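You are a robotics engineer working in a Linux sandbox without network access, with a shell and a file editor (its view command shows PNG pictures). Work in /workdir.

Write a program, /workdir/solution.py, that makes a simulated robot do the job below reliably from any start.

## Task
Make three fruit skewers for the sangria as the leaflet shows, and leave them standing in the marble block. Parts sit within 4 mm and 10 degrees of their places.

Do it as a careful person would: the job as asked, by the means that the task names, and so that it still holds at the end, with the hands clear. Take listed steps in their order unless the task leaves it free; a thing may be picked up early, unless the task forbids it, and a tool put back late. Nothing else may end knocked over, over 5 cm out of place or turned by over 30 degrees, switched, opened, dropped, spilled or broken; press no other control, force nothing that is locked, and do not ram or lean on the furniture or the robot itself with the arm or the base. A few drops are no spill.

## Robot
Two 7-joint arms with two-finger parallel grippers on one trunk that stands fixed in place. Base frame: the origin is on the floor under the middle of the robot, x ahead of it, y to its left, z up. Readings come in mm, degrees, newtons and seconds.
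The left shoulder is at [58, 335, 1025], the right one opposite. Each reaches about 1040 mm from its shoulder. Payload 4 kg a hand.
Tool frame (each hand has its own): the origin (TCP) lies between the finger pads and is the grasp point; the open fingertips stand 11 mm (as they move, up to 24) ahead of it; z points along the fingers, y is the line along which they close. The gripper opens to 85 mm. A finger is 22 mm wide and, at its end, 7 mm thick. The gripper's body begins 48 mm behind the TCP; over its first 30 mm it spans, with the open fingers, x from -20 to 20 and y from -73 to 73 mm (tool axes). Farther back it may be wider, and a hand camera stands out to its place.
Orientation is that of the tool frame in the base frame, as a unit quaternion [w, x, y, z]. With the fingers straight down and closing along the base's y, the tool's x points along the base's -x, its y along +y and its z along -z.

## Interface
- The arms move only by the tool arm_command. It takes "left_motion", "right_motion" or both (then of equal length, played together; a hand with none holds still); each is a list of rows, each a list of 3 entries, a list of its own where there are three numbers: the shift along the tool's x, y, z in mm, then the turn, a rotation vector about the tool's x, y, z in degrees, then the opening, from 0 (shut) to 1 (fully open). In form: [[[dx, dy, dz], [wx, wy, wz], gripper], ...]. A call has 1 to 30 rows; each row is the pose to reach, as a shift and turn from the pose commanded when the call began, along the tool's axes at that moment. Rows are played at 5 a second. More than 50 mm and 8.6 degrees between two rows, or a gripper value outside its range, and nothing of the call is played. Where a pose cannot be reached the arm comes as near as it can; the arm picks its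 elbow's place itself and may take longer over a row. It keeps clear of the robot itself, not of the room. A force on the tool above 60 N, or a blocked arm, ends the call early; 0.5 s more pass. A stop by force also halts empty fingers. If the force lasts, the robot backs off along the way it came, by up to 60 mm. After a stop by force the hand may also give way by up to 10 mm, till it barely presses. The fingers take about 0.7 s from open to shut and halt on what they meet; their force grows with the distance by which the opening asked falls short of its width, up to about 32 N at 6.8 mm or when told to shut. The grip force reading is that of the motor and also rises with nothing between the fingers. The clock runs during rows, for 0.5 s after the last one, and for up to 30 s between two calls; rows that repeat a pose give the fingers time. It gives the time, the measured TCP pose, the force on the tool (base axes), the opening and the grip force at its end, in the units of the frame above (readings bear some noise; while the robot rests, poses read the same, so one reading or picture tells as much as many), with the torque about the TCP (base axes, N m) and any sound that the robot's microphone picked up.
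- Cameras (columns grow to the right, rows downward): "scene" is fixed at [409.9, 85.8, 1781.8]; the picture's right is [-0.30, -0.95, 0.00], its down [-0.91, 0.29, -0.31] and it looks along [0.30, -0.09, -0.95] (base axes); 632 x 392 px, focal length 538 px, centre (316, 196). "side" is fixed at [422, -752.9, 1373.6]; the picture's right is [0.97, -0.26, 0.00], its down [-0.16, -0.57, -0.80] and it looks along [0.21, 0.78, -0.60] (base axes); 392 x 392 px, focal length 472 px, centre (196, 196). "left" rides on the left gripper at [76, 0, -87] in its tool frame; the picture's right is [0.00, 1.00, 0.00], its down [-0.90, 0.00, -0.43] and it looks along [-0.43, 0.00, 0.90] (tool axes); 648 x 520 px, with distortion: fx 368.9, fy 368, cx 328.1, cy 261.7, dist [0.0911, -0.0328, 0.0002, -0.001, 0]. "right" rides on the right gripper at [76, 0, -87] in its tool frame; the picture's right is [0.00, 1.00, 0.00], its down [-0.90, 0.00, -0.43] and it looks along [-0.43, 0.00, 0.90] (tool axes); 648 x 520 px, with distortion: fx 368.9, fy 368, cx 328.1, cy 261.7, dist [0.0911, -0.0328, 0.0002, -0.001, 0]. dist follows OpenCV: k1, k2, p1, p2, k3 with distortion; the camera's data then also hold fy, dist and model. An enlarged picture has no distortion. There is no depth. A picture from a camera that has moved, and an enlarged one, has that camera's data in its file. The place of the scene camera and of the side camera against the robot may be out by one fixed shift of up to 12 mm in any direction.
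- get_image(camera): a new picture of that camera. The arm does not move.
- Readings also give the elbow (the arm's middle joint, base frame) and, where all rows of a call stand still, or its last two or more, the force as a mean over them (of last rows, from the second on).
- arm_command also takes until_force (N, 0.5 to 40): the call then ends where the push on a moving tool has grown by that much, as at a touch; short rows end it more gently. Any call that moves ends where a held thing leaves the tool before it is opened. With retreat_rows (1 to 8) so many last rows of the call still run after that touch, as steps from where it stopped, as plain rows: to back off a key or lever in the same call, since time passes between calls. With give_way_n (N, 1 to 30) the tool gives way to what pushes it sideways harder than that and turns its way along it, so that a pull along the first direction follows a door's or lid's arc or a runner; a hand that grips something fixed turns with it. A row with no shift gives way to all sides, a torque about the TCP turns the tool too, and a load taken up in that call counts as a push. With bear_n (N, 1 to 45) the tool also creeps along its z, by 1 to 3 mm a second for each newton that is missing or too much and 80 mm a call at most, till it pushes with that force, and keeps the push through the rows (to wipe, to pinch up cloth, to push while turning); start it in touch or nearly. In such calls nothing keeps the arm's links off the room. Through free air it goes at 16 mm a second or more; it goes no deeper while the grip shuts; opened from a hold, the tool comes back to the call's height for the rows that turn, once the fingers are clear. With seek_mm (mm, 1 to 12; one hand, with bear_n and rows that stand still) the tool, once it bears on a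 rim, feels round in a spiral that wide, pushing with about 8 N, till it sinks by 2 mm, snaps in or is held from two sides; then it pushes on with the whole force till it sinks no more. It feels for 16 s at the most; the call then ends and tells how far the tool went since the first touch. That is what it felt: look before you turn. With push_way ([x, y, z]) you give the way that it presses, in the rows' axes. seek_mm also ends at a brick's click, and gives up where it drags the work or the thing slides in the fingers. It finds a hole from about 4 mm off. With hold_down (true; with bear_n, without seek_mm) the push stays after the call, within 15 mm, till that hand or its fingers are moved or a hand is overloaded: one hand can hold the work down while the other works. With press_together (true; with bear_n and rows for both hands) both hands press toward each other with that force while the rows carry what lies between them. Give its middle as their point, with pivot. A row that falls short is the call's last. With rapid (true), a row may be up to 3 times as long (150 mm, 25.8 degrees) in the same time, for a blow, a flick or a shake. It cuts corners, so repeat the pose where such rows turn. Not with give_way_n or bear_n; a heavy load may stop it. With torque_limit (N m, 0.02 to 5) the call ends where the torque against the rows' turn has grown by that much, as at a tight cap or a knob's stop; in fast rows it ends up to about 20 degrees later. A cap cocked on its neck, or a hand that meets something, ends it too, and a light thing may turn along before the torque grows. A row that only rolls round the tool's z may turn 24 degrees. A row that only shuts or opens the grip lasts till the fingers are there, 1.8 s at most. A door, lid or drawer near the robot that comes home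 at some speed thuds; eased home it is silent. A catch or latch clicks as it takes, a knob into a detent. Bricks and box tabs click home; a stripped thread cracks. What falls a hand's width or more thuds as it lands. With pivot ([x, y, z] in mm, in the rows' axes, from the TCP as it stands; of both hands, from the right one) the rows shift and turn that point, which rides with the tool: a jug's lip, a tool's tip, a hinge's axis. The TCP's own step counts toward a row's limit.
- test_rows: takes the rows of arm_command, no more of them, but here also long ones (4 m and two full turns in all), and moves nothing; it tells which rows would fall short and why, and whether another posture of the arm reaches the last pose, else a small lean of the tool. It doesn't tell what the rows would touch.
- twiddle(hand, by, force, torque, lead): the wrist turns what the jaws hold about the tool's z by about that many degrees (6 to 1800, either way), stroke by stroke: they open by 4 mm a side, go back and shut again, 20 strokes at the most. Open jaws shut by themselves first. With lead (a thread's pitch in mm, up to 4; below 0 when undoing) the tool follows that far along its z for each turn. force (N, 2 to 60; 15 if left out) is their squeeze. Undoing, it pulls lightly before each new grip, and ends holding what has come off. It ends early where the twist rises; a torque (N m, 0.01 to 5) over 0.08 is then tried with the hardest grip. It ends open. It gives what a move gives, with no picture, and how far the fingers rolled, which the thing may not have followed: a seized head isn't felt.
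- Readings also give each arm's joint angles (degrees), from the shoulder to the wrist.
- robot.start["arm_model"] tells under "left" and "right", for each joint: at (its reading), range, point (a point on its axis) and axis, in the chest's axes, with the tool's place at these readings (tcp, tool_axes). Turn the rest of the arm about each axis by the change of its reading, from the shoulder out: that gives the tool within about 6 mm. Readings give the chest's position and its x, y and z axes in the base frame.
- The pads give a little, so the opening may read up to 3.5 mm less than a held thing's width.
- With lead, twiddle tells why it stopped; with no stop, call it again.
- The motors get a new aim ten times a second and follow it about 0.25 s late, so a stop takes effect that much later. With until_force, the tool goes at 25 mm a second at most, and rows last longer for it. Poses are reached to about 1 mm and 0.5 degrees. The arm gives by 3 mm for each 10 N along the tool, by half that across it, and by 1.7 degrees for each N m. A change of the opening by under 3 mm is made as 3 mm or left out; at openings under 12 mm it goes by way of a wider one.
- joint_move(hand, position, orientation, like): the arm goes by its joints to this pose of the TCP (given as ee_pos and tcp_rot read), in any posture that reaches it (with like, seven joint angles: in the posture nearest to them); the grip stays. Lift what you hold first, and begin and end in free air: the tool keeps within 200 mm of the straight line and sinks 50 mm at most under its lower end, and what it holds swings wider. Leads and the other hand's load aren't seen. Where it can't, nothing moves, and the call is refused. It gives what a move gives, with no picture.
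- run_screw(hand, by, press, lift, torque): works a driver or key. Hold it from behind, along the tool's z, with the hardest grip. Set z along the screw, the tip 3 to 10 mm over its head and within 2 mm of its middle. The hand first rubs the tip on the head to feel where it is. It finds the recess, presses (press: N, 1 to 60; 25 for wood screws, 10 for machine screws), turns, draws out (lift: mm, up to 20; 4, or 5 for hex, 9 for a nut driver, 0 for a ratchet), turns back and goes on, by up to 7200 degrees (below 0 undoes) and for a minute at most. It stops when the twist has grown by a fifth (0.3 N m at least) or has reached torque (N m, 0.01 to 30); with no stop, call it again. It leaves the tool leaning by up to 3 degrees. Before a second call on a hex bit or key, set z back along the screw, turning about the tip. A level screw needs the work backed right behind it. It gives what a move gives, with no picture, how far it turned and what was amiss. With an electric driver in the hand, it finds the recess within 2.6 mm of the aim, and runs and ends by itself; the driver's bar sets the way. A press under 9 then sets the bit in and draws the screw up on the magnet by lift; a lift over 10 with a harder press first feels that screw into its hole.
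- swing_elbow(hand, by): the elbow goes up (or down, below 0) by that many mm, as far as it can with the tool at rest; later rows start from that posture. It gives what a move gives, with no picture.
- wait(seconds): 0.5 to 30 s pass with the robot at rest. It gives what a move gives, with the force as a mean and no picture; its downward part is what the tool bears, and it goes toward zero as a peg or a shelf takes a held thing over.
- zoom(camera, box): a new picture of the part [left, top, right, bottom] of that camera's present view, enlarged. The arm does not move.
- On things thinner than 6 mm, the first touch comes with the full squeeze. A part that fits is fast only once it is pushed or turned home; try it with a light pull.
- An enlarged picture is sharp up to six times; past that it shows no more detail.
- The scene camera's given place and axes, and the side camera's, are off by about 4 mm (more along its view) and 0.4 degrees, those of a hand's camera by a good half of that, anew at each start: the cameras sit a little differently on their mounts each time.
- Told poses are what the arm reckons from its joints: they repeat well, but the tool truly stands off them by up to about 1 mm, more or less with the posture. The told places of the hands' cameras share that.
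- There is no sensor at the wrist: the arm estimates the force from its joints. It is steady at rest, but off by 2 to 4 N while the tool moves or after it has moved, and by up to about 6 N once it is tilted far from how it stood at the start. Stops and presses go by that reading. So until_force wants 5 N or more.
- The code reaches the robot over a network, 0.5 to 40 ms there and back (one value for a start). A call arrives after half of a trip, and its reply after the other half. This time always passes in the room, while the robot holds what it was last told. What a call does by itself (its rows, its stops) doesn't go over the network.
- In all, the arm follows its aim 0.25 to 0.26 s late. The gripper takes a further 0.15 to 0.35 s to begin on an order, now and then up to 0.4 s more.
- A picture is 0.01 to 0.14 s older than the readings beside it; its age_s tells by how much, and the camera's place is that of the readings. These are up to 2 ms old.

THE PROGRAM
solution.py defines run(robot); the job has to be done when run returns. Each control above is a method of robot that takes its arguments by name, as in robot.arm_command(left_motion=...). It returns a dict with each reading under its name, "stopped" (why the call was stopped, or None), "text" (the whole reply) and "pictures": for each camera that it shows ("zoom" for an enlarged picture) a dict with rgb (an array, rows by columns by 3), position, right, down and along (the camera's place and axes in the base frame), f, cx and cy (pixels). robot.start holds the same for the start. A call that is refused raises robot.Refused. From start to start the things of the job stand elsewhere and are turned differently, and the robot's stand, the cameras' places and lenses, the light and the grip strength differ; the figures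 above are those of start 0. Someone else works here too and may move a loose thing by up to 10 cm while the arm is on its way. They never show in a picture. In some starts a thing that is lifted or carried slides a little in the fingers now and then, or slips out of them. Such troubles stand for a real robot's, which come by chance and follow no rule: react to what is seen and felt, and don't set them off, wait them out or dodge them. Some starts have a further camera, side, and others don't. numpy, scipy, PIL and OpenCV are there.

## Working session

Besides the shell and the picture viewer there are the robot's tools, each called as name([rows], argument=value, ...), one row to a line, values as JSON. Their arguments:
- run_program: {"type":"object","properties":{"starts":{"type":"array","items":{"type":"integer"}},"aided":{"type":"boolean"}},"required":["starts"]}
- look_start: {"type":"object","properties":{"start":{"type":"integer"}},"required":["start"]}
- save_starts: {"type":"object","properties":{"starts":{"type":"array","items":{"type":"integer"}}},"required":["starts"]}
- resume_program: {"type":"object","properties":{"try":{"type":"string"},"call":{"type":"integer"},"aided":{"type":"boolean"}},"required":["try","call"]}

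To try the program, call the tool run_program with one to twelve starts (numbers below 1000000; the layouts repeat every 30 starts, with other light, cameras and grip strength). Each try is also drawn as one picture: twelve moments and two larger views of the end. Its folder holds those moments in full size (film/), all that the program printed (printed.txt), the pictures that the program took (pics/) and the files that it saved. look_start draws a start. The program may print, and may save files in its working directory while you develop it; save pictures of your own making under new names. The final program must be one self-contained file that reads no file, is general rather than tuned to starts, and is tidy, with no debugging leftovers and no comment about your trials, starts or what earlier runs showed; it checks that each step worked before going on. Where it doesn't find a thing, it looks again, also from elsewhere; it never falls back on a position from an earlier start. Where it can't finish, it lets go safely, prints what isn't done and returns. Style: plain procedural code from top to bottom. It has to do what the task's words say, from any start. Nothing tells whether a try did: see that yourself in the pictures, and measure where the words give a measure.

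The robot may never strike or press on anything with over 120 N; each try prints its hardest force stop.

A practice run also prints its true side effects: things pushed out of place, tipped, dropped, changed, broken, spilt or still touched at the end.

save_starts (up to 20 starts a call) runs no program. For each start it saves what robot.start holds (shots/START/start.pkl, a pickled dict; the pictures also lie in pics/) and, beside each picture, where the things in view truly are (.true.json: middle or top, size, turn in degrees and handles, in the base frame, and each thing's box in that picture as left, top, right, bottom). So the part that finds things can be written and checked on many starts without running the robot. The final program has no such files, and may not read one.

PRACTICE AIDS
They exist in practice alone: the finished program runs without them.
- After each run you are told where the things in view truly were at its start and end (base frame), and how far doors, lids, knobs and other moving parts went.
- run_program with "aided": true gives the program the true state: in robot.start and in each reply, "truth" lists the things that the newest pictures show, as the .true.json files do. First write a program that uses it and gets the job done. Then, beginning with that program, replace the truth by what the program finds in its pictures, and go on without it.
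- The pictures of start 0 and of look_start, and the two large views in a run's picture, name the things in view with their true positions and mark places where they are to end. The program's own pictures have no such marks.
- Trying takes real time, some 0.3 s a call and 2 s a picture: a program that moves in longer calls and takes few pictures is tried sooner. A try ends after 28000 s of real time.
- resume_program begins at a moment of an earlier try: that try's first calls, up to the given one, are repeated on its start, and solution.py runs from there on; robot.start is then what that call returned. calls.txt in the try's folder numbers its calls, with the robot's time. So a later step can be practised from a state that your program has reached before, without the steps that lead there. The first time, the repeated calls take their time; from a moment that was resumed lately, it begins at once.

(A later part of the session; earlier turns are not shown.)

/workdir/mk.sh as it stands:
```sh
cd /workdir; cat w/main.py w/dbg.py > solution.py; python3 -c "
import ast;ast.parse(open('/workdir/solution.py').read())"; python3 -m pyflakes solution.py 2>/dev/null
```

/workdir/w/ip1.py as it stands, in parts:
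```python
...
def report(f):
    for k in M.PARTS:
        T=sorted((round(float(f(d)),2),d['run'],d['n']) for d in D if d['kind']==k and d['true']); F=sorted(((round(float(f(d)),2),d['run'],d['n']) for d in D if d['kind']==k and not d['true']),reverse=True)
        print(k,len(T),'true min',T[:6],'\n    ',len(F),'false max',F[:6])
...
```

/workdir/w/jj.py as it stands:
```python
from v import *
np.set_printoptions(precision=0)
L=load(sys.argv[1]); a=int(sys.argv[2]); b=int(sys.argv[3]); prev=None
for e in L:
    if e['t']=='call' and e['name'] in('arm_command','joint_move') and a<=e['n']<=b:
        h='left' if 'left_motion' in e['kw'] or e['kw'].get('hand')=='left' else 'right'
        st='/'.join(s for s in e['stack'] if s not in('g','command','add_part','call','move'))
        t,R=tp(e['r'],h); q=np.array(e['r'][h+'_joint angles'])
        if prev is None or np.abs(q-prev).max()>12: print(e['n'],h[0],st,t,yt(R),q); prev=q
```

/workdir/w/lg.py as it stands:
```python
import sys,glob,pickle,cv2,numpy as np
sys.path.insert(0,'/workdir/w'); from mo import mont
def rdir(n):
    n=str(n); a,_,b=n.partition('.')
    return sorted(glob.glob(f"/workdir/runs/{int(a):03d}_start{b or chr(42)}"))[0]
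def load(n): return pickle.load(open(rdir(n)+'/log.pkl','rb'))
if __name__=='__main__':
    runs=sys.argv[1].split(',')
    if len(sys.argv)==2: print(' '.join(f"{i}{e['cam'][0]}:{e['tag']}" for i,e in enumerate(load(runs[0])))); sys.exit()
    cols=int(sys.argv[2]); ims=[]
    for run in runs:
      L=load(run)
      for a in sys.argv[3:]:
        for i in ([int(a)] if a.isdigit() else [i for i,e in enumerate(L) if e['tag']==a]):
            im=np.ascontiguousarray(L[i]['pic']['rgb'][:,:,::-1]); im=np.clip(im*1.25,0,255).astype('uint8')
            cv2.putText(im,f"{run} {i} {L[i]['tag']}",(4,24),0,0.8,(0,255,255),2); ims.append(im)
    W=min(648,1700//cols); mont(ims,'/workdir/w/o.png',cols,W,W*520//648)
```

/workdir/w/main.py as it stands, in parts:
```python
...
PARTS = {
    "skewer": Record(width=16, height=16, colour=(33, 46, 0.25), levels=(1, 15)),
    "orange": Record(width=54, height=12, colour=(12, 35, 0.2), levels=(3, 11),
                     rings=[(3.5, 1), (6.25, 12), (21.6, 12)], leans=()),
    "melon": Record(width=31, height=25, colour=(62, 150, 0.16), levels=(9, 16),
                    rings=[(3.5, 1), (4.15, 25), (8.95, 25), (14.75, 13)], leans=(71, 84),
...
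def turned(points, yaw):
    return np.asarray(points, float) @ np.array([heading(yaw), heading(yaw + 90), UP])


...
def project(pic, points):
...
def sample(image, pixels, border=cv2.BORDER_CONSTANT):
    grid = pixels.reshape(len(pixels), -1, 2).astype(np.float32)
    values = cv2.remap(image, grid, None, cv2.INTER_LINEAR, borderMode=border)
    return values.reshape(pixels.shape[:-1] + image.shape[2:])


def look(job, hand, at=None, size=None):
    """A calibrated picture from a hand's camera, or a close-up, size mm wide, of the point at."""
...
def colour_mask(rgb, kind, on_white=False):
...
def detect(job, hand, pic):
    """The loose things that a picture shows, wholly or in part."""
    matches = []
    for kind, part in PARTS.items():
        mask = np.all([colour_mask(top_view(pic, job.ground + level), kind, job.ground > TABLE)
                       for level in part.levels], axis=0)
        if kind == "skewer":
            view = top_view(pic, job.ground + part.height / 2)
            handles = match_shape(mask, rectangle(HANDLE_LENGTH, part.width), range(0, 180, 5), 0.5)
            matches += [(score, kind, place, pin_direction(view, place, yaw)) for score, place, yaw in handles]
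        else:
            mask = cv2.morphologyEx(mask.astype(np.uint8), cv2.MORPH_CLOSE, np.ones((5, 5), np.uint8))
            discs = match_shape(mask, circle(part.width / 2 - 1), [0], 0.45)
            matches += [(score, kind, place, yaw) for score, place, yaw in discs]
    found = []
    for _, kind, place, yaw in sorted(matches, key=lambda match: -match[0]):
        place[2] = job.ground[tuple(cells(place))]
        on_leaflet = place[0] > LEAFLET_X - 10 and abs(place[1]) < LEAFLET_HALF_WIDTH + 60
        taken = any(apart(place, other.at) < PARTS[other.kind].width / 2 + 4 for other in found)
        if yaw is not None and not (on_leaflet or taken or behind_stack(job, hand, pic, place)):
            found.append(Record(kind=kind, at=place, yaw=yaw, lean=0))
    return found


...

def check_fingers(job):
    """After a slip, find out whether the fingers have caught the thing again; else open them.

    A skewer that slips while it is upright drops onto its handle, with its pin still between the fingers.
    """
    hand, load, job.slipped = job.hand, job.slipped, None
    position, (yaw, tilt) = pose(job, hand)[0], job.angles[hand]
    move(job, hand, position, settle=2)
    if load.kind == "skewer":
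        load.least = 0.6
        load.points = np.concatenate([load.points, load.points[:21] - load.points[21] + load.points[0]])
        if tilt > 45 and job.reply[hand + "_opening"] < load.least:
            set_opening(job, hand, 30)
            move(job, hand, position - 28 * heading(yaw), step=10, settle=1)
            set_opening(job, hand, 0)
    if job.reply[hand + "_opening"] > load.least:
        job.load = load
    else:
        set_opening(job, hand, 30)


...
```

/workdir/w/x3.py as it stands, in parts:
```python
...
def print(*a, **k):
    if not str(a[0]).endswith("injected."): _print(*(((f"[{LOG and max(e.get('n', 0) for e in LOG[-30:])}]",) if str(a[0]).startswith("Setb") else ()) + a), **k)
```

```bash
cd /workdir/w; cat > ip3.py <<'EOF'
from ip1 import *
from itertools import product
def sc(d,points,shift=(0,0,0)): return M.sample(d['pic']['mask'].astype(np.float32), M.project(d['pic'], points+shift)).mean()
for hs,xs in (((0.85,1),(-0.35,-0.2)),((0.8,0.9),(-0.33,-0.2))):
    def new(d):
        kind,rest,yaw=d['kind'],d['rest'],d['yaw']; part=M.PARTS[kind]
        heights=(-20,-10) if kind=='skewer' else part.height*np.array(hs)
        return rest+M.turned(list(product(part.width*np.linspace(*xs,5),range(-4,5),heights)),yaw)
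    report(lambda d:sc(d,new(d))); print()
    report(lambda d:(min if d['true'] else max)(sc(d,new(d),s) for s in [(3,0,0),(-3,0,0),(0,3,0),(0,-3,0)])); print('=====')
EOF
python3 ip3.py | cut -c1-110
```

```text
skewer 127 true min [(1.0, '12.0', 36), (1.0, '12.0', 62), (1.0, '12.0', 88), (1.0, '12.1', 37), (1.0, '12.1',
     57 false max [(0.0, '18.9', 107), (0.0, '18.9', 71), (0.0, '18.4', 106), (0.0, '18.4', 72), (0.0, '18.2',
orange 107 true min [(0.78, '13.10', 132), (0.79, '12.1', 197), (0.8, '18.10', 235), (0.81, '13.10', 160), (0.
     9 false max [(0.0, '18.2', 183), (0.0, '18.10', 284), (0.0, '17.7', 267), (0.0, '14.18', 249), (0.0, '13.
melon 107 true min [(0.91, '12.1', 255), (0.92, '12.1', 283), (0.94, '12.1', 311), (0.96, '13.13', 202), (0.96
     25 false max [(0.0, '18.4', 335), (0.0, '18.2', 321), (0.0, '18.10', 425), (0.0, '18.10', 349), (0.0, '18
lemon 99 true min [(0.92, '14.19', 311), (0.93, '12.6', 325), (0.94, '14.19', 339), (0.95, '12.1', 341), (0.95
     11 false max [(0.28, '18.10', 831), (0.24, '18.10', 828), (0.24, '17.6', 461), (0.23, '17.8', 579), (0.21
strawberry 98 true min [(0.74, '17.7', 664), (0.79, '12.1', 426), (0.82, '14.15', 423), (0.84, '14.104', 440),
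     16 false max [(0.0, '18.9', 571), (0.0, '18.9', 506), (0.0, '18.0', 653), (0.0, '17.8', 667), (0.0, '17.8

skewer 127 true min [(0.85, '12.1', 37), (0.86, '14.3', 64), (0.86, '16.0', 37), (0.87, '17.3', 207), (0.89, '
     57 false max [(0.27, '17.3', 140), (0.0, '18.9', 107), (0.0, '18.9', 71), (0.0, '18.4', 106), (0.0, '18.4
orange 107 true min [(0.52, '13.10', 132), (0.56, '13.10', 160), (0.57, '12.1', 197), (0.59, '18.10', 235), (0
     9 false max [(0.0, '18.2', 183), (0.0, '18.10', 284), (0.0, '17.7', 267), (0.0, '14.18', 249), (0.0, '13.
melon 107 true min [(0.73, '12.1', 255), (0.78, '12.1', 283), (0.79, '18.9', 397), (0.8, '13.13', 202), (0.82,
     25 false max [(0.0, '18.4', 335), (0.0, '18.2', 321), (0.0, '18.10', 425), (0.0, '18.10', 349), (0.0, '18
lemon 99 true min [(0.77, '13.11', 291), (0.8, '12.0', 274), (0.81, '14.44', 365), (0.81, '18.4', 469), (0.82,
     11 false max [(0.66, '18.10', 831), (0.55, '18.10', 828), (0.49, '18.10', 782), (0.24, '18.0', 529), (0.2
strawberry 98 true min [(0.6, '12.1', 426), (0.61, '17.7', 664), (0.72, '13.8', 419), (0.73, '17.3', 821), (0.
     16 false max [(0.0, '18.9', 571), (0.0, '18.9', 506), (0.0, '18.0', 653), (0.0, '17.8', 667), (0.0, '17.8
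=====
skewer 127 true min [(1.0, '12.0', 36), (1.0, '12.0', 62), (1.0, '12.0', 88), (1.0, '12.1', 37), (1.0, '12.1',
     57 false max [(0.0, '18.9', 107), (0.0, '18.9', 71), (0.0, '18.4', 106), (0.0, '18.4', 72), (0.0, '18.2',
orange 107 true min [(0.79, '13.10', 132), (0.82, '12.1', 197), (0.82, '13.10', 160), (0.83, '13.14', 154), (0
     9 false max [(0.0, '18.2', 183), (0.0, '18.10', 284), (0.0, '17.7', 267), (0.0, '14.18', 249), (0.0, '13.
melon 107 true min [(0.97, '12.1', 255), (0.97, '12.1', 283), (1.0, '12.0', 192), (1.0, '12.0', 218), (1.0, '1
     25 false max [(0.0, '18.4', 335), (0.0, '18.2', 321), (0.0, '18.10', 425), (0.0, '18.10', 349), (0.0, '18
lemon 99 true min [(0.95, '14.19', 339), (0.96, '14.19', 311), (0.97, '12.6', 325), (0.98, '12.1', 341), (0.98
     11 false max [(0.26, '18.10', 828), (0.26, '17.8', 579), (0.24, '18.10', 831), (0.24, '17.6', 461), (0.24
strawberry 98 true min [(0.79, '14.104', 440), (0.8, '17.7', 664), (0.81, '17.7', 739), (0.81, '18.2', 610), (
     16 false max [(0.0, '18.9', 571), (0.0, '18.9', 506), (0.0, '18.0', 653), (0.0, '17.8', 667), (0.0, '17.8

skewer 127 true min [(0.86, '12.1', 37), (0.86, '14.3', 64), (0.86, '16.0', 37), (0.88, '17.3', 207), (0.89, '
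     57 false max [(0.26, '17.3', 140), (0.0, '18.9', 107), (0.0, '18.9', 71), (0.0, '18.4', 106), (0.0, '18.4
orange 107 true min [(0.51, '13.10', 132), (0.56, '12.1', 197), (0.57, '18.10', 235), (0.58, '13.10', 160), (0
     9 false max [(0.0, '18.2', 183), (0.0, '18.10', 284), (0.0, '17.7', 267), (0.0, '14.18', 249), (0.0, '13.
melon 107 true min [(0.87, '12.1', 255), (0.88, '12.1', 283), (0.91, '12.1', 311), (0.93, '13.7', 276), (0.93,
     25 false max [(0.0, '18.4', 335), (0.0, '18.2', 321), (0.0, '18.10', 425), (0.0, '18.10', 349), (0.0, '18
lemon 99 true min [(0.78, '17.8', 530), (0.79, '12.0', 274), (0.79, '12.5', 291), (0.8, '13.11', 291), (0.81, 
     11 false max [(0.62, '18.10', 831), (0.53, '18.10', 828), (0.37, '18.10', 782), (0.25, '18.0', 529), (0.2
strawberry 98 true min [(0.67, '17.7', 664), (0.72, '14.19', 394), (0.74, '18.2', 551), (0.76, '12.0', 355), (
     16 false max [(0.0, '18.9', 571), (0.0, '18.9', 506), (0.0, '18.0', 653), (0.0, '17.8', 667), (0.0, '17.8
=====
```

```bash
cd /workdir/w; python3 - <<'EOF'
s=open('main.py').read()
a=s.index('''    if kind == "skewer":
        points = rest + turned([[-8, y, z]''')
b=s.index('def check_fingers')
s=s[:a]+'''    heights = (-20, -10) if kind == "skewer" else (0.8 * part.height, 0.9 * part.height)
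    patch = rest + turned(list(product(np.linspace(-0.33, -0.2, 5) * part.width, range(-4, 5), heights)), yaw)
    pic = look(job, hand)
    return sample(colour_mask(pic["rgb"], kind).astype(np.float32), project(pic, patch)).mean() > 0.5


'''+s[b:]
open('main.py','w').write(s)
EOF
python3 s.py 18.0,18.2,18.4,18.9 2>&1 | cut -c1-330; python3 g.py 18.10 330 520 | cut -c1-200
```

```text
18.0 calls 790 minq {'calibrate': 0.78, 'fit_block': 0.12, 'fit_handle': 0.69, 'aim_at_socket': 0.5, 'fit_bore': 0.29, 'fit_pin': 0.19, 'fit_tipped': 0.46} {'pick': 22, 'scan': 107, 'aim_at_socket': 6, 'aim_at_pin': 12, 'fit_bore': 62, 'joint_move': 17}
    notinplace@58 127:stopped in row 12 (right hand): the held thing left the tool; the comm notinplace@132 164:stopped in row 3 (right hand): the held thing left the tool; the comma notinplace@172 thud@377 notinplace@382 fit_bore-None@402 fit_bore-None@421 451:stopped in row 3 (left hand): the held thing left the tool; the comm
18.0 53 94s (+5) stand_skewer/travel/move skewer moved in hand [ 46.3  40.5 -92.2] tilt 75 op 0.0 
18.0 127 220s (+5) stand_skewer/travel/move skewer moved in hand [  45.2  -35.  -100.8] tilt 90 op 0.0 stopped in row 12 (right hand): the held
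18.0 164 291s (+8) stand_skewer/move skewer moved in hand [-46.8  -6.6 -27.8] tilt 17 op 0.0 stopped in row 3 (right hand): the held 
18.0 377 632s (+11) thread_fruit/move melon moved in hand [  49.5   82.6 -104.4] tilt 0 op 0.0 
18.0 451 764s (+4) thread_fruit/move melon moved in hand [  1.1  -0.1 -86.1] tilt 0 op 0.5 stopped in row 3 (left hand): the held t
18.0 522 877s (+13) thread_fruit/aim_at_pin/move lemon moved in hand [ -86.4    3.8 -194.2] tilt 180 op 0.0 
18.0 648 1079s (+5) thread_fruit/move strawberry moved in hand [ -5.4 -11.9 -99.1] tilt 0 op 0.0 stopped in row 3 (left hand): the held t
18.0 710 1179s (+1) pick/close_on/move strawberry moved in hand [  4.1  -0.2 -43.4] tilt 0 op 2.9 stopped in row 4 (right hand): the held 
18.2 calls 613 minq {'calibrate': 0.75, 'fit_block': 0.54, 'fit_handle': 0.75, 'aim_at_socket': 0.53, 'fit_bore': 0.6, 'fit_pin': 0.16} {'pick': 19, 'scan': 70, 'aim_at_socket': 6, 'aim_at_pin': 12, 'fit_bore': 57, 'joint_move': 14}
    notinplace@70 178:stopped in row 3 (right hand): the held thing left the tool; the comma notinplace@183 316:stopped in row 4 (left hand): the held thing left the tool; the comman thud@316 notinplace@321 414:stopped in row 4 (left hand): the held thing left the tool; the comman thud@414 notinplace@419
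18.2 56 96s (+10) stand_skewer/move skewer moved in hand [ -2.2  -0.6 -42.7] tilt 0 op 4.4 
18.2 178 297s (+2) thread_fruit/travel/move orange moved in hand [ 14.3   1.4 -41.4] tilt 0 op 13.3 stopped in row 3 (right hand): the held 
18.2 316 525s (+10) thread_fruit/aim_at_pin/move melon moved in hand [   1.4   77.7 -103.5] tilt 0 op 17.7 stopped in row 4 (left hand): the held t
18.2 351 588s (+6) thread_fruit/travel/move melon moved in hand [-3.6  0.3  2.4] tilt 1 op 27.9 
18.2 414 677s (+10) thread_fruit/aim_at_pin/move lemon moved in hand [ -77.7   -3.5 -190.4] tilt 0 op 25.8 stopped in row 4 (left hand): the held t
18.4 calls 605 minq {'calibrate': 0.76, 'fit_block': 0.07, 'fit_handle': 0.7, 'aim_at_socket': 0.46, 'fit_bore': 0.6, 'fit_pin': 0.29} {'pick': 18, 'scan': 79, 'aim_at_socket': 7, 'aim_at_pin': 11, 'fit_bore': 49, 'joint_move': 14}
    58:stopped in row 3 (left hand): the held thing left the tool; the comman notinplace@72 98:stopped in row 19 (left hand): the held thing left the tool; the comma notinplace@106 222:stopped in row 11 (right hand): the held thing left the tool; the comm fit_block-None@238 fit_block-None@246 thud@295 fit_block-None@308 fit_bloc
18.4 58 97s (+10) stand_skewer/lower/move skewer moved in hand [  2.2   0.2 -33.4] tilt 1 op 4.3 stopped in row 3 (left hand): the held t
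18.4 98 171s (+6) stand_skewer/travel/move skewer moved in hand [-30.3   3.1 -65. ] tilt 17 op 1.9 stopped in row 19 (left hand): the held 
18.4 214 362s (+6) thread_fruit/travel/move orange moved in hand [-0.6  0.7 -6.1] tilt 1 op 49.1 
18.4 222 370s (+14) thread_fruit/lower/move orange moved in hand [  0.9   0.9 -89.9] tilt 1 op 39.2 stopped in row 11 (right hand): the held
18.4 295 492s (+12) thread_fruit/aim_at_pin/move melon moved in hand [   1.3    0.1 -102.4] tilt 0 op 0.0 
18.4 330 546s (+2) thread_fruit/travel/move melon moved in hand [  7.8  17.4 -43.6] tilt 0 op 5.7 stopped in row 4 (left hand): the held t
18.4 550 888s (+14) thread_fruit/lower/move strawberry moved in hand [  2.   -0.4 -47.6] tilt 0 op 20.0 stopped in row 8 (right hand): the held 
18.9 calls 733 minq {'calibrate': 0.76, 'fit_block': 0.09, 'fit_handle': 0.65, 'aim_at_socket': 0.47, 'fit_bore': 0.38, 'fit_pin': 0.14, 'fit_tipped': 0.29} {'pick': 19, 'scan': 95, 'aim_at_socket': 6, 'aim_at_pin': 12, 'fit_bore': 57, 'joint_move': 18}
    36:stopped in row 3 (right hand): the held thing left the tool; the comma notinplace@71 notinplace@107 314:stopped in row 3 (left hand): the held thing left the tool; the comman fit_block-None@329 fit_block-None@338 501:stopped in row 3 (left hand): the held thing left the tool; the comman notinplace@506 thud@566 notinplace@
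18.9 36 67s (+1) pick/close_on/move skewer moved in hand [ -1.6   1.9 -28.6] tilt 90 op 0.0 stopped in row 3 (right hand): the held 
18.9 66 120s (+4) stand_skewer/travel/move skewer moved in hand [ 21.   30.8 -78.1] tilt 85 op 0.0 
18.9 314 527s (+11) thread_fruit/lower/move melon moved in hand [  0.2   2.8 -99.3] tilt 0 op 7.6 stopped in row 3 (left hand): the held t
18.9 501 839s (+2) thread_fruit/travel/move strawberry moved in hand [ -6.6   2.7 -43.2] tilt 0 op 0.0 stopped in row 3 (left hand): the held t
18.9 566 954s (+9) thread_fruit/move strawberry moved in hand [ 56.3  78.3 -67.3] tilt 0 op 0.0 
330 choose melon [688. 319. 749.] yaw 0 lean 0 left [-50.  40.] w31 op45 end None | true []
333 choose melon [688. 318. 749.] yaw 0 lean 0 left [-50.  40.] w31 op45 end None | true []
341    closed
344    STOP stopped in row 6 (left hand): the held thing left the tool; the commanded pose is now the 
346    check_fingers -> False
349 in_place ['melon', 0] False
366 choose melon [605. 317. 749.] yaw 0 lean 0 left [-50.  40.] w31 op45 end None | true [((570, 39, 755), -120, 96)]
369 choose melon [605. 316. 749.] yaw 0 lean 0 left [-50.  40.] w31 op45 end None | true [((570, 39, 755), -120, 96)]
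377    closed
385    check_fingers -> False
388 in_place ['melon', 0] True
405 choose melon [776. 225. 749.] yaw 0 lean 0 left [-50.  40.] w31 op45 end None | true [((570, 39, 755), -120, 96)]
408 choose melon [778. 225. 749.] yaw 0 lean 0 left [-50.  40.] w31 op45 end None | true [((570, 39, 755), -120, 96)]
416    closed
420    STOP stopped in row 5 (left hand): the held thing left the tool; the commanded pose is now the 
422    check_fingers -> False
425 in_place ['melon', 1] False
441 choose melon [568.  39. 740.] yaw 0 lean 0 left [-50.  40.] w31 op45 end None | true [((570, 39, 755), -120, 96), ((592, -34, 752), -152, 0)]
444 choose melon [570.  39. 740.] yaw 330 lean 84 right [-30. -28.] w31 op45 end 56 | true [((570, 39, 755), -120, 96), ((592, -34, 752), -152, 0)]
452    closed
455    check_fingers -> True
481 choose melon [629.  61. 740.] yaw 0 lean 0 left [-50.  40.] w31 op45 end None | true [((630, 59, 752), 7, 180), ((592, -34, 752), -152, 0)]
484 choose melon [631.  59. 740.] yaw 0 lean 0 left [-50.  40.] w31 op45 end None | true [((630, 59, 752), 7, 180), ((592, -34, 752), -152, 0)]
492    closed
508 in_place ['melon', 1] False
511 in_place ['melon', 1] False
```

```bash
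cd /workdir; sh mk.sh; cat w/x3.py >> solution.py
```

```text
(no output)
```

run_program(starts=[31,40,11,12,13,14], aided=true)

```text
start 31: the program ran to its end; ended at 1016 s after 597 calls; force stops 0; side effects: skewer lemon is still touched; picture: runs/019_start31/film.png
truly, at the start (base frame, mm): marble block middle [749.0, -27.0, 759.0], turned -89.0 degrees; bamboo skewer middle [584.0, -24.0, 748.0], turned 90.0 degrees; orange wheel middle [763.0, -249.0, 755.0], turned 39.0 degrees; melon ball middle [606.0, 301.0, 761.0], turned 151.0 degrees; lemon wheel middle [777.0, 289.0, 755.0], turned -19.0 degrees; cored strawberry middle [590.0, -341.0, 764.0], turned -111.0 degrees; bamboo skewer middle [631.0, 35.0, 748.0], turned -95.0 degrees; orange wheel middle [587.0, -245.0, 755.0], turned -11.0 degrees; melon ball middle [689.0, 297.0, 761.0], turned -43.0 degrees; lemon wheel middle [684.0, 198.0, 755.0], turned -85.0 degrees; cored strawberry middle [601.0, 208.0, 764.0], turned 131.0 degrees; bamboo skewer middle [681.0, 10.0, 748.0], turned 86.0 degrees; orange wheel middle [675.0, -342.0, 755.0], turned -26.0 degrees; melon ball middle [770.0, 196.0, 761.0], turned 104.0 degrees; lemon wheel middle [678.0, -251.0, 755.0], turned 77.0 degrees; cored strawberry middle [759.0, -350.0, 764.0], turned -116.0 degrees
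truly, at the end (base frame, mm): marble block middle [749.0, -27.0, 759.0], turned -89.0 degrees; bamboo skewer middle [749.0, -28.0, 840.0], turned 1.0 degrees; orange wheel middle [748.0, 52.0, 824.0], turned -10.0 degrees; melon ball middle [750.0, -106.0, 842.0], turned 66.0 degrees; lemon wheel middle [639.0, 5.0, 942.0], turned -35.0 degrees; cored strawberry middle [590.0, -341.0, 764.0], turned -111.0 degrees; bamboo skewer middle [748.0, 51.0, 840.0], turned 1.0 degrees; orange wheel middle [751.0, -106.0, 824.0], turned -102.0 degrees; melon ball middle [748.0, -28.0, 842.0], turned 15.0 degrees; lemon wheel middle [684.0, 198.0, 755.0], turned -85.0 degrees; cored strawberry middle [601.0, 208.0, 764.0], turned 131.0 degrees; bamboo skewer middle [751.0, -106.0, 840.0], turned -89.0 degrees; orange wheel middle [748.0, -28.0, 824.0], turned -76.0 degrees; melon ball middle [747.0, 50.0, 842.0], turned 156.0 degrees; lemon wheel middle [678.0, -251.0, 755.0], turned 77.0 degrees; cored strawberry middle [759.0, -350.0, 764.0], turned -116.0 degrees
el [580. -25. 902.] [-36.  39.] op 2.9
[232] inject orange thread_fruit [664.  49. 959.] [ 1. 40.] op 13.9
[314] Setback with the orange for socket 3: no loose orange is seen within reach.
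[329] Setback with the orange for socket 3: no loose orange is seen within reach.
[385] inject melon thread_fruit [624.  50. 865.] [ 1. 40.] op 11.5
[421] inject melon thread_fruit [623.  49. 863.] [ 1. 40.] op 20.9
[566] inject lemon thread_fruit [663.  52. 960.] [ 1. 40.] op 42.0
[568] Setback with the lemon for socket 1: the arm fell short of a pose.
[570] Setback with the lemon for socket 1: the arm fell short of a pose.
[572] Setback with the lemon for socket 1: the arm fell short of a pose.
[574] Setback with the lemon for socket 1: the arm fell short of a pose.
[575] Setback with the lemon for socket 1: the arm fell short of a pose.
[577] Setback with the lemon for socket 1: the arm fell short of a pose.
[579] Setback with the lemon for socket 1: the arm fell short of a pose.
[581] Setback with the lemon for socket 1: the arm fell short of a pose.
[583] Setback with the lemon for socket 1: the arm fell short of a pose.
[585] Setback with the lemon for socket 1: the arm fell short of a pose.
[587] Setback with the lemon for socket 1: the arm fell short of a pose.
[589] Setback with the lemon for socket 2: the arm fell short of a pose.
[590] Setback with the lemon for socket 2: the arm fell short of a pose.
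[591] Setback with the lemon for socket 2: the arm fell short of a pose.
[592] Setback with the lemon for socket 2: the arm fell short of a pose.
[593] Setback with the lemon for socket 2: the arm fell short of a pose.
[594] Setback with the lemon for socket 2: the arm fell short of a pose.
[595] Setback with the lemon for socket 2: the arm fell short of a pose.
[596] Setback with the lemon for socket 2: the arm fell short of a pose.
[597] Setback with the lemon for socket 2: the arm fell short of a pose.
Traceback (most recent call last):
  File "solution.py", line 1094, in run
    try: _run(spy)
         ~~~~^^^^^
  File "solution.py", line 1039, in run
    if len(stack) == step and add_part(job, kind, index):
                              ~~~~~~~~^^^^^^^^^^^^^^^^^^
  File "solution.py", line 1014, in add_part
    recover(job)
    ~~~~~~~^^^^^
  File "solution.py", line 1088, in recover
    if job.setbacks >= MAXSET: raise KeyError('enough setbacks')
                               ^^^^^^^^^^^^^^^^^^^^^^^^^^^^^^^^^
KeyError: 'enough setbacks'
calls 597 real 700

start 40: the program ran to its end; ended at 1084 s after 650 calls; force stops 0; side effects: none; picture: runs/019_start40/film.png
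truly, at the start (base frame, mm): marble block middle [756.0, -1.0, 759.0], turned -86.0 degrees; bamboo skewer middle [577.0, 21.0, 748.0], turned 84.0 degrees; orange wheel middle [776.0, -261.0, 755.0], turned 33.0 degrees; melon ball middle [605.0, 316.0, 761.0], turned 156.0 degrees; lemon wheel middle [777.0, 317.0, 755.0], turned -15.0 degrees; cored strawberry middle [594.0, -334.0, 764.0], turned -117.0 degrees; bamboo skewer middle [639.0, -24.0, 748.0], turned -90.0 degrees; orange wheel middle [601.0, -239.0, 755.0], turned -17.0 degrees; melon ball middle [688.0, 318.0, 761.0], turned -38.0 degrees; lemon wheel middle [691.0, 220.0, 755.0], turned -81.0 degrees; cored strawberry middle [608.0, 223.0, 764.0], turned 135.0 degrees; bamboo skewer middle [679.0, -30.0, 748.0], turned 86.0 degrees; orange wheel middle [679.0, -344.0, 755.0], turned -32.0 degrees; melon ball middle [777.0, 224.0, 761.0], turned 108.0 degrees; lemon wheel middle [691.0, -254.0, 755.0], turned 71.0 degrees; cored strawberry middle [762.0, -361.0, 764.0], turned -122.0 degrees
truly, at the end (base frame, mm): marble block middle [756.0, -1.0, 759.0], turned -86.0 degrees; bamboo skewer middle [756.0, -2.0, 840.0], turned 4.0 degrees; orange wheel middle [756.0, -2.0, 824.0], turned 58.0 degrees; melon ball middle [761.0, -78.0, 842.0], turned 169.0 degrees; lemon wheel middle [751.0, 77.0, 861.0], turned 39.0 degrees; cored strawberry middle [757.0, -2.0, 882.0], turned -161.0 degrees; bamboo skewer middle [750.0, 76.0, 840.0], turned 4.0 degrees; orange wheel middle [750.0, 76.0, 824.0], turned -59.0 degrees; melon ball middle [749.0, 76.0, 842.0], turned 19.0 degrees; lemon wheel middle [756.0, -2.0, 861.0], turned 27.0 degrees; cored strawberry middle [750.0, 77.0, 882.0],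 turned -170.0 degrees; bamboo skewer middle [761.0, -78.0, 840.0], turned 4.0 degrees; orange wheel middle [761.0, -78.0, 824.0], turned -82.0 degrees; melon ball middle [755.0, -2.0, 842.0], turned 162.0 degrees; lemon wheel middle [762.0, -79.0, 861.0], turned 25.0 degrees; cored strawberry middle [762.0, -79.0, 882.0], turned -166.0 degrees
[28] inject skewer stand_skewer/travel [606. -51. 858.] [ 4. 68.] op 4.4
[119] inject skewer stand_skewer [744. -80. 853.] [ 3. 68.] op 4.4
[216] inject orange thread_fruit/travel [ 638. -102.  813.] [21. 40.] op 22.0
[341] inject melon thread_fruit [671.  -7. 959.] [ 4. 40.] op 0.0
[465] Setback with the lemon for socket 2: the lemon slipped out of the fingers.
[567] inject strawberry thread_fruit/lower [743.  75. 940.] [ 4. 40.] op 5.2
Skewer 1: done
Skewer 2: done
Skewer 3: done
calls 650 real 744

start 11: the program ran to its end; ended at 1303 s after 772 calls; force stops 0; side effects: none; picture: runs/019_start11/film.png
truly, at the start (base frame, mm): marble block middle [777.0, -6.0, 759.0], turned -88.0 degrees; bamboo skewer middle [581.0, 45.0, 748.0], turned 102.0 degrees; orange wheel middle [778.0, -235.0, 755.0], turned 33.0 degrees; melon ball middle [611.0, 341.0, 761.0], turned 157.0 degrees; lemon wheel middle [782.0, 346.0, 755.0], turned -14.0 degrees; cored strawberry middle [596.0, -309.0, 764.0], turned -117.0 degrees; bamboo skewer middle [641.0, -3.0, 748.0], turned -89.0 degrees; orange wheel middle [604.0, -213.0, 755.0], turned -17.0 degrees; melon ball middle [694.0, 345.0, 761.0], turned -37.0 degrees; lemon wheel middle [699.0, 247.0, 755.0], turned -80.0 degrees; cored strawberry middle [615.0, 248.0, 764.0], turned 137.0 degrees; bamboo skewer middle [696.0, 49.0, 748.0], turned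 78.0 degrees; orange wheel middle [681.0, -318.0, 755.0], turned -32.0 degrees; melon ball middle [785.0, 253.0, 761.0], turned 109.0 degrees; lemon wheel middle [693.0, -228.0, 755.0], turned 71.0 degrees; cored strawberry middle [764.0, -335.0, 764.0], turned -122.0 degrees
truly, at the end (base frame, mm): marble block middle [777.0, -6.0, 759.0], turned -88.0 degrees; bamboo skewer middle [777.0, -6.0, 840.0], turned 92.0 degrees; orange wheel middle [780.0, 71.0, 824.0], turned -16.0 degrees; melon ball middle [778.0, -84.0, 842.0], turned 168.0 degrees; lemon wheel middle [782.0, 72.0, 861.0], turned 37.0 degrees; cored strawberry middle [777.0, -6.0, 882.0], turned -161.0 degrees; bamboo skewer middle [780.0, 72.0, 841.0], turned 2.0 degrees; orange wheel middle [780.0, -84.0, 824.0], turned 67.0 degrees; melon ball middle [776.0, -7.0, 842.0], turned -112.0 degrees; lemon wheel middle [776.0, -7.0, 861.0], turned -28.0 degrees; cored strawberry middle [784.0, 72.0, 882.0], turned -152.0 degrees; bamboo skewer middle [779.0, -84.0, 840.0], turned 2.0 degrees; orange wheel middle [776.0, -6.0, 824.0], turned -81.0 degrees; melon ball middle [781.0, 72.0, 842.0], turned 160.0 degrees; lemon wheel middle [779.0, -84.0, 861.0], turned 22.0 degrees; cored strawberry middle [779.0, -85.0, 882.0], turned -101.0 degrees
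[55] inject skewer stand_skewer [682. -19. 857.] [ 1. 68.] op 1.5
[93] inject skewer stand_skewer/travel [581.  16. 855.] [-56.  23.] op 0.0
[124] inject skewer stand_skewer/travel [645. -65. 848.] [-19.  47.] op 0.0
[233] inject orange thread_fruit/travel [ 613. -146.  814.] [38. 40.] op 13.5
[362] inject melon thread_fruit/aim_at_pin [753.  71. 957.] [ 2. 40.] op 0.0
[397] inject melon thread_fruit [650.  69. 912.] [ 2. 40.] op 28.8
[552] inject lemon thread_fruit/lower [767.  71. 944.] [ 1. 40.] op 22.5
[655] inject strawberry thread_fruit/lower [767.  70. 946.] [ 1. 40.] op 0.0
[720] inject strawberry thread_fruit/travel [656. -88. 818.] [ 2. 40.] op 0.0
Skewer 1: done
Skewer 2: done
Skewer 3: done
calls 772 real 899

start 12: the program ran to its end; ended at 1553 s after 901 calls; force stops 0; side effects: none; picture: runs/019_start12/film.png
truly, at the start (base frame, mm): marble block middle [761.0, 20.0, 759.0], turned -89.0 degrees; bamboo skewer middle [580.0, -1.0, 748.0], turned 97.0 degrees; orange wheel middle [757.0, -213.0, 755.0], turned 43.0 degrees; melon ball middle [611.0, 336.0, 761.0], turned 156.0 degrees; lemon wheel middle [783.0, 336.0, 755.0], turned -15.0 degrees; cored strawberry middle [591.0, -317.0, 764.0], turned -107.0 degrees; bamboo skewer middle [629.0, -28.0, 748.0], turned -92.0 degrees; orange wheel middle [582.0, -222.0, 755.0], turned -7.0 degrees; melon ball middle [694.0, 338.0, 761.0], turned -38.0 degrees; lemon wheel middle [697.0, 239.0, 755.0], turned -81.0 degrees; cored strawberry middle [613.0, 243.0, 764.0], turned 135.0 degrees; bamboo skewer middle [676.0, 10.0, 748.0], turned 91.0 degrees; orange wheel middle [676.0, -312.0, 755.0], turned -22.0 degrees; melon ball middle [783.0, 243.0, 761.0], turned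 108.0 degrees; lemon wheel middle [672.0, -221.0, 755.0], turned 81.0 degrees; cored strawberry middle [761.0, -314.0, 764.0], turned -112.0 degrees
truly, at the end (base frame, mm): marble block middle [761.0, 20.0, 759.0], turned -89.0 degrees; bamboo skewer middle [673.0, 63.0, 748.0], turned 29.0 degrees; orange wheel middle [761.0, 98.0, 824.0], turned -9.0 degrees; melon ball middle [630.0, -8.0, 755.0], turned -20.0 degrees; lemon wheel middle [761.0, 99.0, 861.0], turned 35.0 degrees; cored strawberry middle [591.0, -317.0, 764.0], turned -107.0 degrees; bamboo skewer middle [761.0, 99.0, 840.0], turned 1.0 degrees; orange wheel middle [762.0, 21.0, 824.0], turned -56.0 degrees; melon ball middle [762.0, 21.0, 842.0], turned -106.0 degrees; lemon wheel middle [762.0, 20.0, 861.0], turned -28.0 degrees; cored strawberry middle [761.0, 98.0, 882.0], turned -173.0 degrees; bamboo skewer middle [762.0, 21.0, 840.0], turned 91.0 degrees; orange wheel middle [676.0, -312.0, 755.0], turned -22.0 degrees; melon ball middle [760.0, 99.0, 842.0], turned 159.0 degrees; lemon wheel middle [672.0, -221.0, 755.0], turned 81.0 degrees; cored strawberry middle [763.0, 21.0, 882.0], turned -161.0 degrees
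[36] inject skewer stand_skewer/travel [624. -21. 843.] [-24.  43.] op 0.0
[70] inject skewer stand_skewer/travel [605. -15. 851.] [-9. 57.] op 0.0
[108] inject skewer pick/put_down/travel [605.  37. 849.] [-57.  40.] op 6.4
[232] Setback with the skewer for socket 3: no loose skewer is seen within reach.
[257] Setback with the skewer for socket 3: no loose skewer is seen within reach.
[281] Setback with the skewer for socket 3: no loose skewer is seen within reach.
[305] Setback with the skewer for socket 3: no loose skewer is seen within reach.
[329] Setback with the skewer for socket 3: no loose skewer is seen within reach.
[353] Setback with the skewer for socket 3: no loose skewer is seen within reach.
[377] Setback with the skewer for socket 3: no loose skewer is seen within reach.
[401] Setback with the skewer for socket 3: no loose skewer is seen within reach.
[425] Setback with the skewer for socket 3: no loose skewer is seen within reach.
[449] Setback with the skewer for socket 3: no loose skewer is seen within reach.
[473] Setback with the skewer for socket 3: no loose skewer is seen within reach.
[497] Setback with the skewer for socket 3: no loose skewer is seen within reach.
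[525] inject orange thread_fruit/travel [ 707. -218.  814.] [50. 40.] op 0.0
[620] inject melon thread_fruit [636.  97. 864.] [ 1. 40.] op 0.0
[654] inject melon thread_fruit/travel [614. 269. 817.] [-34.  40.] op 17.9
[793] inject lemon pick/close_on [691. 245. 816.] [-50.  40.] op 0.0
Skewer 1: done
Skewer 2: done
Skewer 3: not done, it lacks skewer, orange, melon, lemon, strawberry
calls 901 real 1060

start 13: the program ran to its end; ended at 1064 s after 641 calls; force stops 0; side effects: none; picture: runs/019_start13/film.png
truly, at the start (base frame, mm): marble block middle [772.0, 27.0, 759.0], turned -85.0 degrees; bamboo skewer middle [573.0, -23.0, 748.0], turned 98.0 degrees; orange wheel middle [771.0, -227.0, 755.0], turned 37.0 degrees; melon ball middle [607.0, 347.0, 761.0], turned 154.0 degrees; lemon wheel middle [779.0, 342.0, 755.0], turned -17.0 degrees; cored strawberry middle [594.0, -313.0, 764.0], turned -113.0 degrees; bamboo skewer middle [632.0, -45.0, 748.0], turned -100.0 degrees; orange wheel middle [595.0, -217.0, 755.0], turned -13.0 degrees; melon ball middle [691.0, 346.0, 761.0], turned -40.0 degrees; lemon wheel middle [690.0, 248.0, 755.0], turned -83.0 degrees; cored strawberry middle [607.0, 254.0, 764.0], turned 134.0 degrees; bamboo skewer middle [687.0, -51.0, 748.0], turned 91.0 degrees; orange wheel middle [679.0, -317.0, 755.0], turned -28.0 degrees; melon ball middle [776.0, 249.0, 761.0], turned 106.0 degrees; lemon wheel middle [686.0, -227.0, 755.0], turned 75.0 degrees; cored strawberry middle [764.0, -328.0, 764.0], turned -118.0 degrees
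truly, at the end (base frame, mm): marble block middle [772.0, 27.0, 759.0], turned -85.0 degrees; bamboo skewer middle [772.0, 27.0, 840.0], turned 5.0 degrees; orange wheel middle [771.0, 27.0, 824.0], turned -10.0 degrees; melon ball middle [767.0, 106.0, 842.0], turned -160.0 degrees; lemon wheel middle [766.0, 105.0, 861.0], turned 38.0 degrees; cored strawberry middle [773.0, 26.0, 882.0], turned -159.0 degrees; bamboo skewer middle [766.0, 105.0, 840.0], turned 5.0 degrees; orange wheel middle [765.0, 104.0, 824.0], turned -57.0 degrees; melon ball middle [773.0, 28.0, 842.0], turned 22.0 degrees; lemon wheel middle [773.0, 27.0, 861.0], turned -28.0 degrees; cored strawberry middle [767.0, 105.0, 882.0], turned -172.0 degrees; bamboo skewer middle [779.0, -51.0, 840.0], turned 95.0 degrees; orange wheel middle [778.0, -52.0, 824.0], turned -50.0 degrees; melon ball middle [778.0, -51.0, 842.0], turned 161.0 degrees; lemon wheel middle [778.0, -52.0, 861.0], turned 29.0 degrees; cored strawberry middle [779.0, -52.0, 882.0], turned -163.0 degrees
[30] inject skewer stand_skewer [644.  17. 858.] [ 5. 68.] op 4.4
[70] inject skewer stand_skewer/travel [622. -26. 859.] [ 5. 68.] op 3.6
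[135] inject skewer stand_skewer/travel [581.  31. 852.] [-52.  13.] op 0.0
[294] inject orange thread_fruit/travel [ 659. -322.  814.] [50. 40.] op 26.8
[367] inject melon thread_fruit/lower [757. 104. 923.] [ 5. 40.] op 16.9
[410] inject melon thread_fruit/lower [765.  26. 954.] [ 4. 40.] op 0.0
Skewer 1: done
Skewer 2: done
Skewer 3: done
calls 641 real 734

start 14: the program ran to its end; ended at 1157 s after 687 calls; force stops 0; side effects: none; picture: runs/019_start14/film.png
truly, at the start (base frame, mm): marble block middle [754.0, -13.0, 759.0], turned -86.0 degrees; bamboo skewer middle [574.0, 55.0, 748.0], turned 74.0 degrees; orange wheel middle [755.0, -248.0, 755.0], turned 41.0 degrees; melon ball middle [609.0, 355.0, 761.0], turned 155.0 degrees; lemon wheel middle [780.0, 355.0, 755.0], turned -15.0 degrees; cored strawberry middle [583.0, -344.0, 764.0], turned -110.0 degrees; bamboo skewer middle [645.0, 7.0, 748.0], turned -89.0 degrees; orange wheel middle [579.0, -248.0, 755.0], turned -10.0 degrees; melon ball middle [692.0, 357.0, 761.0], turned -39.0 degrees; lemon wheel middle [694.0, 259.0, 755.0], turned -81.0 degrees; cored strawberry middle [611.0, 262.0, 764.0], turned 135.0 degrees; bamboo skewer middle [682.0, 8.0, 748.0], turned 87.0 degrees; orange wheel middle [669.0, -343.0, 755.0], turned -25.0 degrees; melon ball middle [780.0, 262.0, 761.0], turned 108.0 degrees; lemon wheel middle [670.0, -252.0, 755.0], turned 78.0 degrees; cored strawberry middle [754.0, -350.0, 764.0], turned -114.0 degrees
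truly, at the end (base frame, mm): marble block middle [754.0, -13.0, 759.0], turned -86.0 degrees; bamboo skewer middle [748.0, 66.0, 840.0], turned 94.0 degrees; orange wheel middle [755.0, -13.0, 824.0], turned 34.0 degrees; melon ball middle [754.0, -12.0, 842.0], turned -152.0 degrees; lemon wheel middle [749.0, 66.0, 861.0], turned 30.0 degrees; cored strawberry middle [754.0, -11.0, 882.0], turned -162.0 degrees; bamboo skewer middle [754.0, -12.0, 840.0], turned 4.0 degrees; orange wheel middle [749.0, 66.0, 824.0], turned -55.0 degrees; melon ball middle [749.0, 66.0, 842.0], turned 30.0 degrees; lemon wheel middle [755.0, -12.0, 861.0], turned -26.0 degrees; cored strawberry middle [749.0, 65.0, 882.0], turned -167.0 degrees; bamboo skewer middle [759.0, -91.0, 840.0], turned 4.0 degrees; orange wheel middle [759.0, -90.0, 824.0], turned -71.0 degrees; melon ball middle [759.0, -92.0, 842.0], turned 163.0 degrees; lemon wheel middle [759.0, -90.0, 861.0], turned 32.0 degrees; cored strawberry middle [759.0, -91.0, 882.0], turned -161.0 degrees
[30] inject skewer stand_skewer [636.  38. 856.] [ 4. 68.] op 0.3
[74] inject skewer stand_skewer/lower [730.  64. 845.] [ 4. 68.] op 4.5
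[116] inject skewer stand_skewer [672.  62. 858.] [ 4. 68.] op 4.0
[284] Setback with the orange for socket 2: the orange slipped out of the fingers.
[285] Setback with the orange for socket 2: stopped in row 1 (right hand): the held thing left the tool; the commanded pose is now the measured one.
[386] inject melon thread_fruit/lower [739.  65. 948.] [ 4. 40.] op 32.0
[490] inject lemon thread_fruit/lower [742.  65. 946.] [ 4. 40.] op 24.0
[591] inject strawberry thread_fruit/lower [741.  65. 954.] [ 4. 40.] op 4.0
[633] inject strawberry thread_fruit/lower [746. -12. 953.] [ 4. 40.] op 16.0
Skewer 1: done
Skewer 2: done
Skewer 3: done
calls 687 real 796
```

```bash
cd /workdir/w; python3 v.py 19.31 563 577 | cut -c1-220 | grep -v fit_edges; python3 - <<'EOF'
from v import *
L=load('19.31')
for e in L:
    if e['t']=='call' and e['n'] in(568,569,570): print(e['n'],e['r']['text'][:900]); print()
EOF
python3 jj.py 19.31 560 572; cat h.py | head -40
```

```text
563 965s thread_fruit/travel/move l 6 [624.7 293.4 815. ] [-50.3  40.1] op 42.0 F [-0.2 -0.2  0.4] 
564 968s thread_fruit/travel/move l 10 [626.3  51.8 813.8] [ 1.5 40.2] op 42.0 F [0.4 0.1 0.2] 
565 970s thread_fruit/move l 6 [624.8  51.3 960.8] [ 1.5 39.6] op 42.0 F [-0.6 -0.1 -1. ] 
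566 972s thread_fruit/move l 3 [662.8  52.4 960.3] [ 1.  39.9] op 42.0 F [-1.  -0.7 -0.7] 
567 973s recover/recover/check_fingers/move l 3 [662.8  52.4 960.2] [ 1.  39.9] op 42.0 F [-1.  -0.8 -0.9] 
    567 check_fingers < recover () -> None (lemon, [-9.4 -0.  23. ]) 
568 976s recover/recover/put_down/travel/move l 13 [639.1  13.4 849.4] [-65.9  40.3] op 42.0 F [-0.8  0.8 -0.8] 
569 977s recover/recover l 10 [639.   13.2 898.7] [-65.9  40.3] op 42.0 F [-0.4  0.3 -1. ] 
570 978s recover/recover/put_down/travel/move l 4 [638.9  13.3 898.6] [-66.   40.3] op 42.0 F [-0.5  0.3 -0.8] 
571 980s recover/recover l 10 [638.2  12.7 935.5] [-65.4  40.3] op 42.0 F [-0.8  0.2 -0.6] 
572 981s recover/recover/put_down/travel/move l 6 [638.2  12.9 935.7] [-65.3  40.3] op 42.0 F [-0.8  0.1 -0.6] 
573 984s recover/recover l 10 [637.8  12.8 960. ] [-65.4  40.3] op 42.0 F [-1.1  0.5 -1.7] 
574 984s recover/recover/put_down/travel/move l 7 [637.8  12.9 960. ] [-65.4  40.3] op 42.0 F [-1.2  0.6 -1.7] 
575 985s recover/recover/put_down/travel/move l 7 [637.7  12.9 958.8] [-65.4  40.3] op 42.0 F [-1.   0.3 -0.8] 
576 988s recover/recover l 10 [637.9  12.7 959.7] [-65.4  40.3] op 42.0 F [-0.8  0.1 -0.5] 
577 989s recover/recover/put_down/travel/move l 7 [637.1  12.7 958.6] [-65.4  40.3] op 42.0 F [-0.6  0.5  0. ] 
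568 time: 975.9
left_ee_pos: [639.1, 13.4, 849.4]
left_tcp_rot: [0.187, 0.788, -0.511, 0.289]
left_ft_force: [-0.8, 0.8, -0.8]
left_moment: [-0.43, -0.31, 0.13]
left_opening: 42.0
left_finger_force: 22.7
left_joint angles: [-20.7, 86.1, -93.6, 90.0, -90.9, -53.4, 175.4]
left_elbow: [448.0, 490.1, 1060.0]
left hand out of reach, approached as far as the arm can: row 10 (row 10: joint 7 at its end (1 is at the shoulder); short by 6.0 mm and 3.0 degrees)
right_ee_pos: [559.6, -330.3, 1000.3]
right_tcp_rot: [0.0, 0.976, -0.001, 0.22]
right_ft_force: [-1.1, -0.8, 0.9]
right_moment: [0.17, -0.21, -0.09]
right_opening: 44.9
right_finger_force: 0.2
right_joint angles: [-0.1, 12.8, 0.1, 106.8, -0.3, 35.0, 0.4]
right_elbow: [153.0, -336.1, 1434.9]
left joints allow a turn about the tool's z of: [0.0, -360.0]
chest position: [-0.0, -0.0, 1024.8]
chest axes: [[1.0, 0.0, 0.0], [0.0, 1.0, 0.0], [0.0, 0.0,

569 time: 977.4
left_ee_pos: [639.0, 13.2, 898.7]
left_tcp_rot: [0.187, 0.788, -0.511, 0.289]
left_ft_force: [-0.4, 0.3, -1.0]
left_moment: [-0.26, -0.2, 0.01]
left_opening: 42.0
left_finger_force: 22.6
left_joint angles: [-18.4, 89.6, -107.5, 88.4, -87.0, -67.3, 175.8]
left_elbow: [455.0, 475.9, 1034.0]
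left hand out of reach, approached as far as the arm can: row 5 (row 5: joint 7 at its end (1 is at the shoulder); short by 6.0 mm and 0.0 degrees)
right_ee_pos: [559.6, -330.3, 1000.2]
right_tcp_rot: [0.0, 0.976, -0.001, 0.22]
right_ft_force: [-1.1, -0.7, 0.9]
right_moment: [0.14, -0.2, -0.09]
right_opening: 44.9
right_finger_force: 0.0
right_joint angles: [-0.1, 12.8, 0.1, 106.8, -0.2, 35.0, 0.4]
right_elbow: [153.0, -336.1, 1434.9]
left joints allow a turn about the tool's z of: [0.0, -350.0]
chest position: [-0.0, -0.0, 1024.8]
chest axes: [[1.0, 0.0, 0.0], [0.0, 1.0, 0.0], [0.0, 0.0, 1.

570 time: 978.3
left_ee_pos: [638.9, 13.3, 898.6]
left_tcp_rot: [0.187, 0.787, -0.511, 0.289]
left_ft_force: [-0.5, 0.3, -0.8]
left_moment: [-0.25, -0.21, 0.01]
left_opening: 42.0
left_finger_force: 22.6
left_joint angles: [-18.4, 89.6, -107.5, 88.4, -87.0, -67.3, 175.8]
left_elbow: [455.0, 475.9, 1034.0]
left hand out of reach, approached as far as the arm can: row 1 (row 1: joint 7 at its end (1 is at the shoulder); short by 23.0 mm and 6.0 degrees)
right_ee_pos: [559.6, -330.3, 1000.3]
right_tcp_rot: [0.0, 0.976, -0.001, 0.22]
right_ft_force: [-1.2, -0.7, 0.8]
right_moment: [0.15, -0.23, -0.09]
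right_opening: 44.9
right_finger_force: 0.1
right_joint angles: [-0.1, 12.8, 0.1, 106.8, -0.2, 35.0, 0.4]
right_elbow: [153.0, -336.1, 1434.9]
left joints allow a turn about the tool's z of: [0.0, -350.0]
chest position: [-0.0, -0.0, 1024.8]
chest axes: [[1.0, 0.0, 0.0], [0.0, 1.0, 0.0], [0.0, 0.0,

561 l pick/close_on/set_opening [771. 293. 773.] [-50.  40.] [-31.  69. -43.  72.   6.  28.  65.]
563 l thread_fruit/travel [625. 293. 815.] [-50.  40.] [-44.  56. -48. 104.   5.  14.  64.]
564 l thread_fruit/travel [626.  52. 814.] [ 2. 40.] [ 35.  46.  -4. 103. -85. -26.  54.]
565 l thread_fruit [625.  51. 961.] [ 1. 40.] [  27.   32.  -17.   96. -117.  -37.   93.]
568 l recover/recover/put_down/travel [639.  13. 849.] [-66.  40.] [-21.  86. -94.  90. -91. -53. 175.]
569 l recover/recover [639.  13. 899.] [-66.  40.] [ -18.   90. -108.   88.  -87.  -67.  176.]
"""in-hand history of the carried thing from truth: prints first pose and every change"""
from rp import *
def history(run,thr=2.2):
    L=load(run); ref=None; last=L[0]['r']; prev=None
    for e in L:
        if e['t']!='call' or e['name'] in('get_image','zoom') or not e['r'].get('truth'): continue
        r=e['r']; h='left' if 'left_motion' in e['kw'] or e['kw'].get('hand')=='left' else 'right'
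        rows=e['kw'].get(h+'_motion')
        if not rows or rows[-1][2]>0: ref=None; continue
        t,R=tp(r,h); T=[x for x in r['truth'] if x['name'] in KIND and (ref is None or x['name']==ref[0])]
        if not T: continue
        x=min(T,key=lambda x:np.linalg.norm(x['centre']-(t if ref is None else t+R@ref[1]))); p=(x['centre']-t)@R
        st='/'.join(s for s in e['stack'] if s not in('g','command','add_part','call'))
        if ref is None: ref=(x['name'],p,r['time'])
        elif np.linalg.norm(p-ref[1])>thr:
            print(run,e['n'],f"{r['time']:.0f}s (+{r['time']-ref[2]:.0f})",st,KIND[x['name']],'moved in hand',R@(p-ref[1]),'tilt',x['tilt'],'op',r[h+'_opening'],(r['stopped'] or '')[:40]); ref=(x['name'],p,ref[2])
if __name__=='__main__':
    for r in sys.argv[1].split(','): history(r)
```

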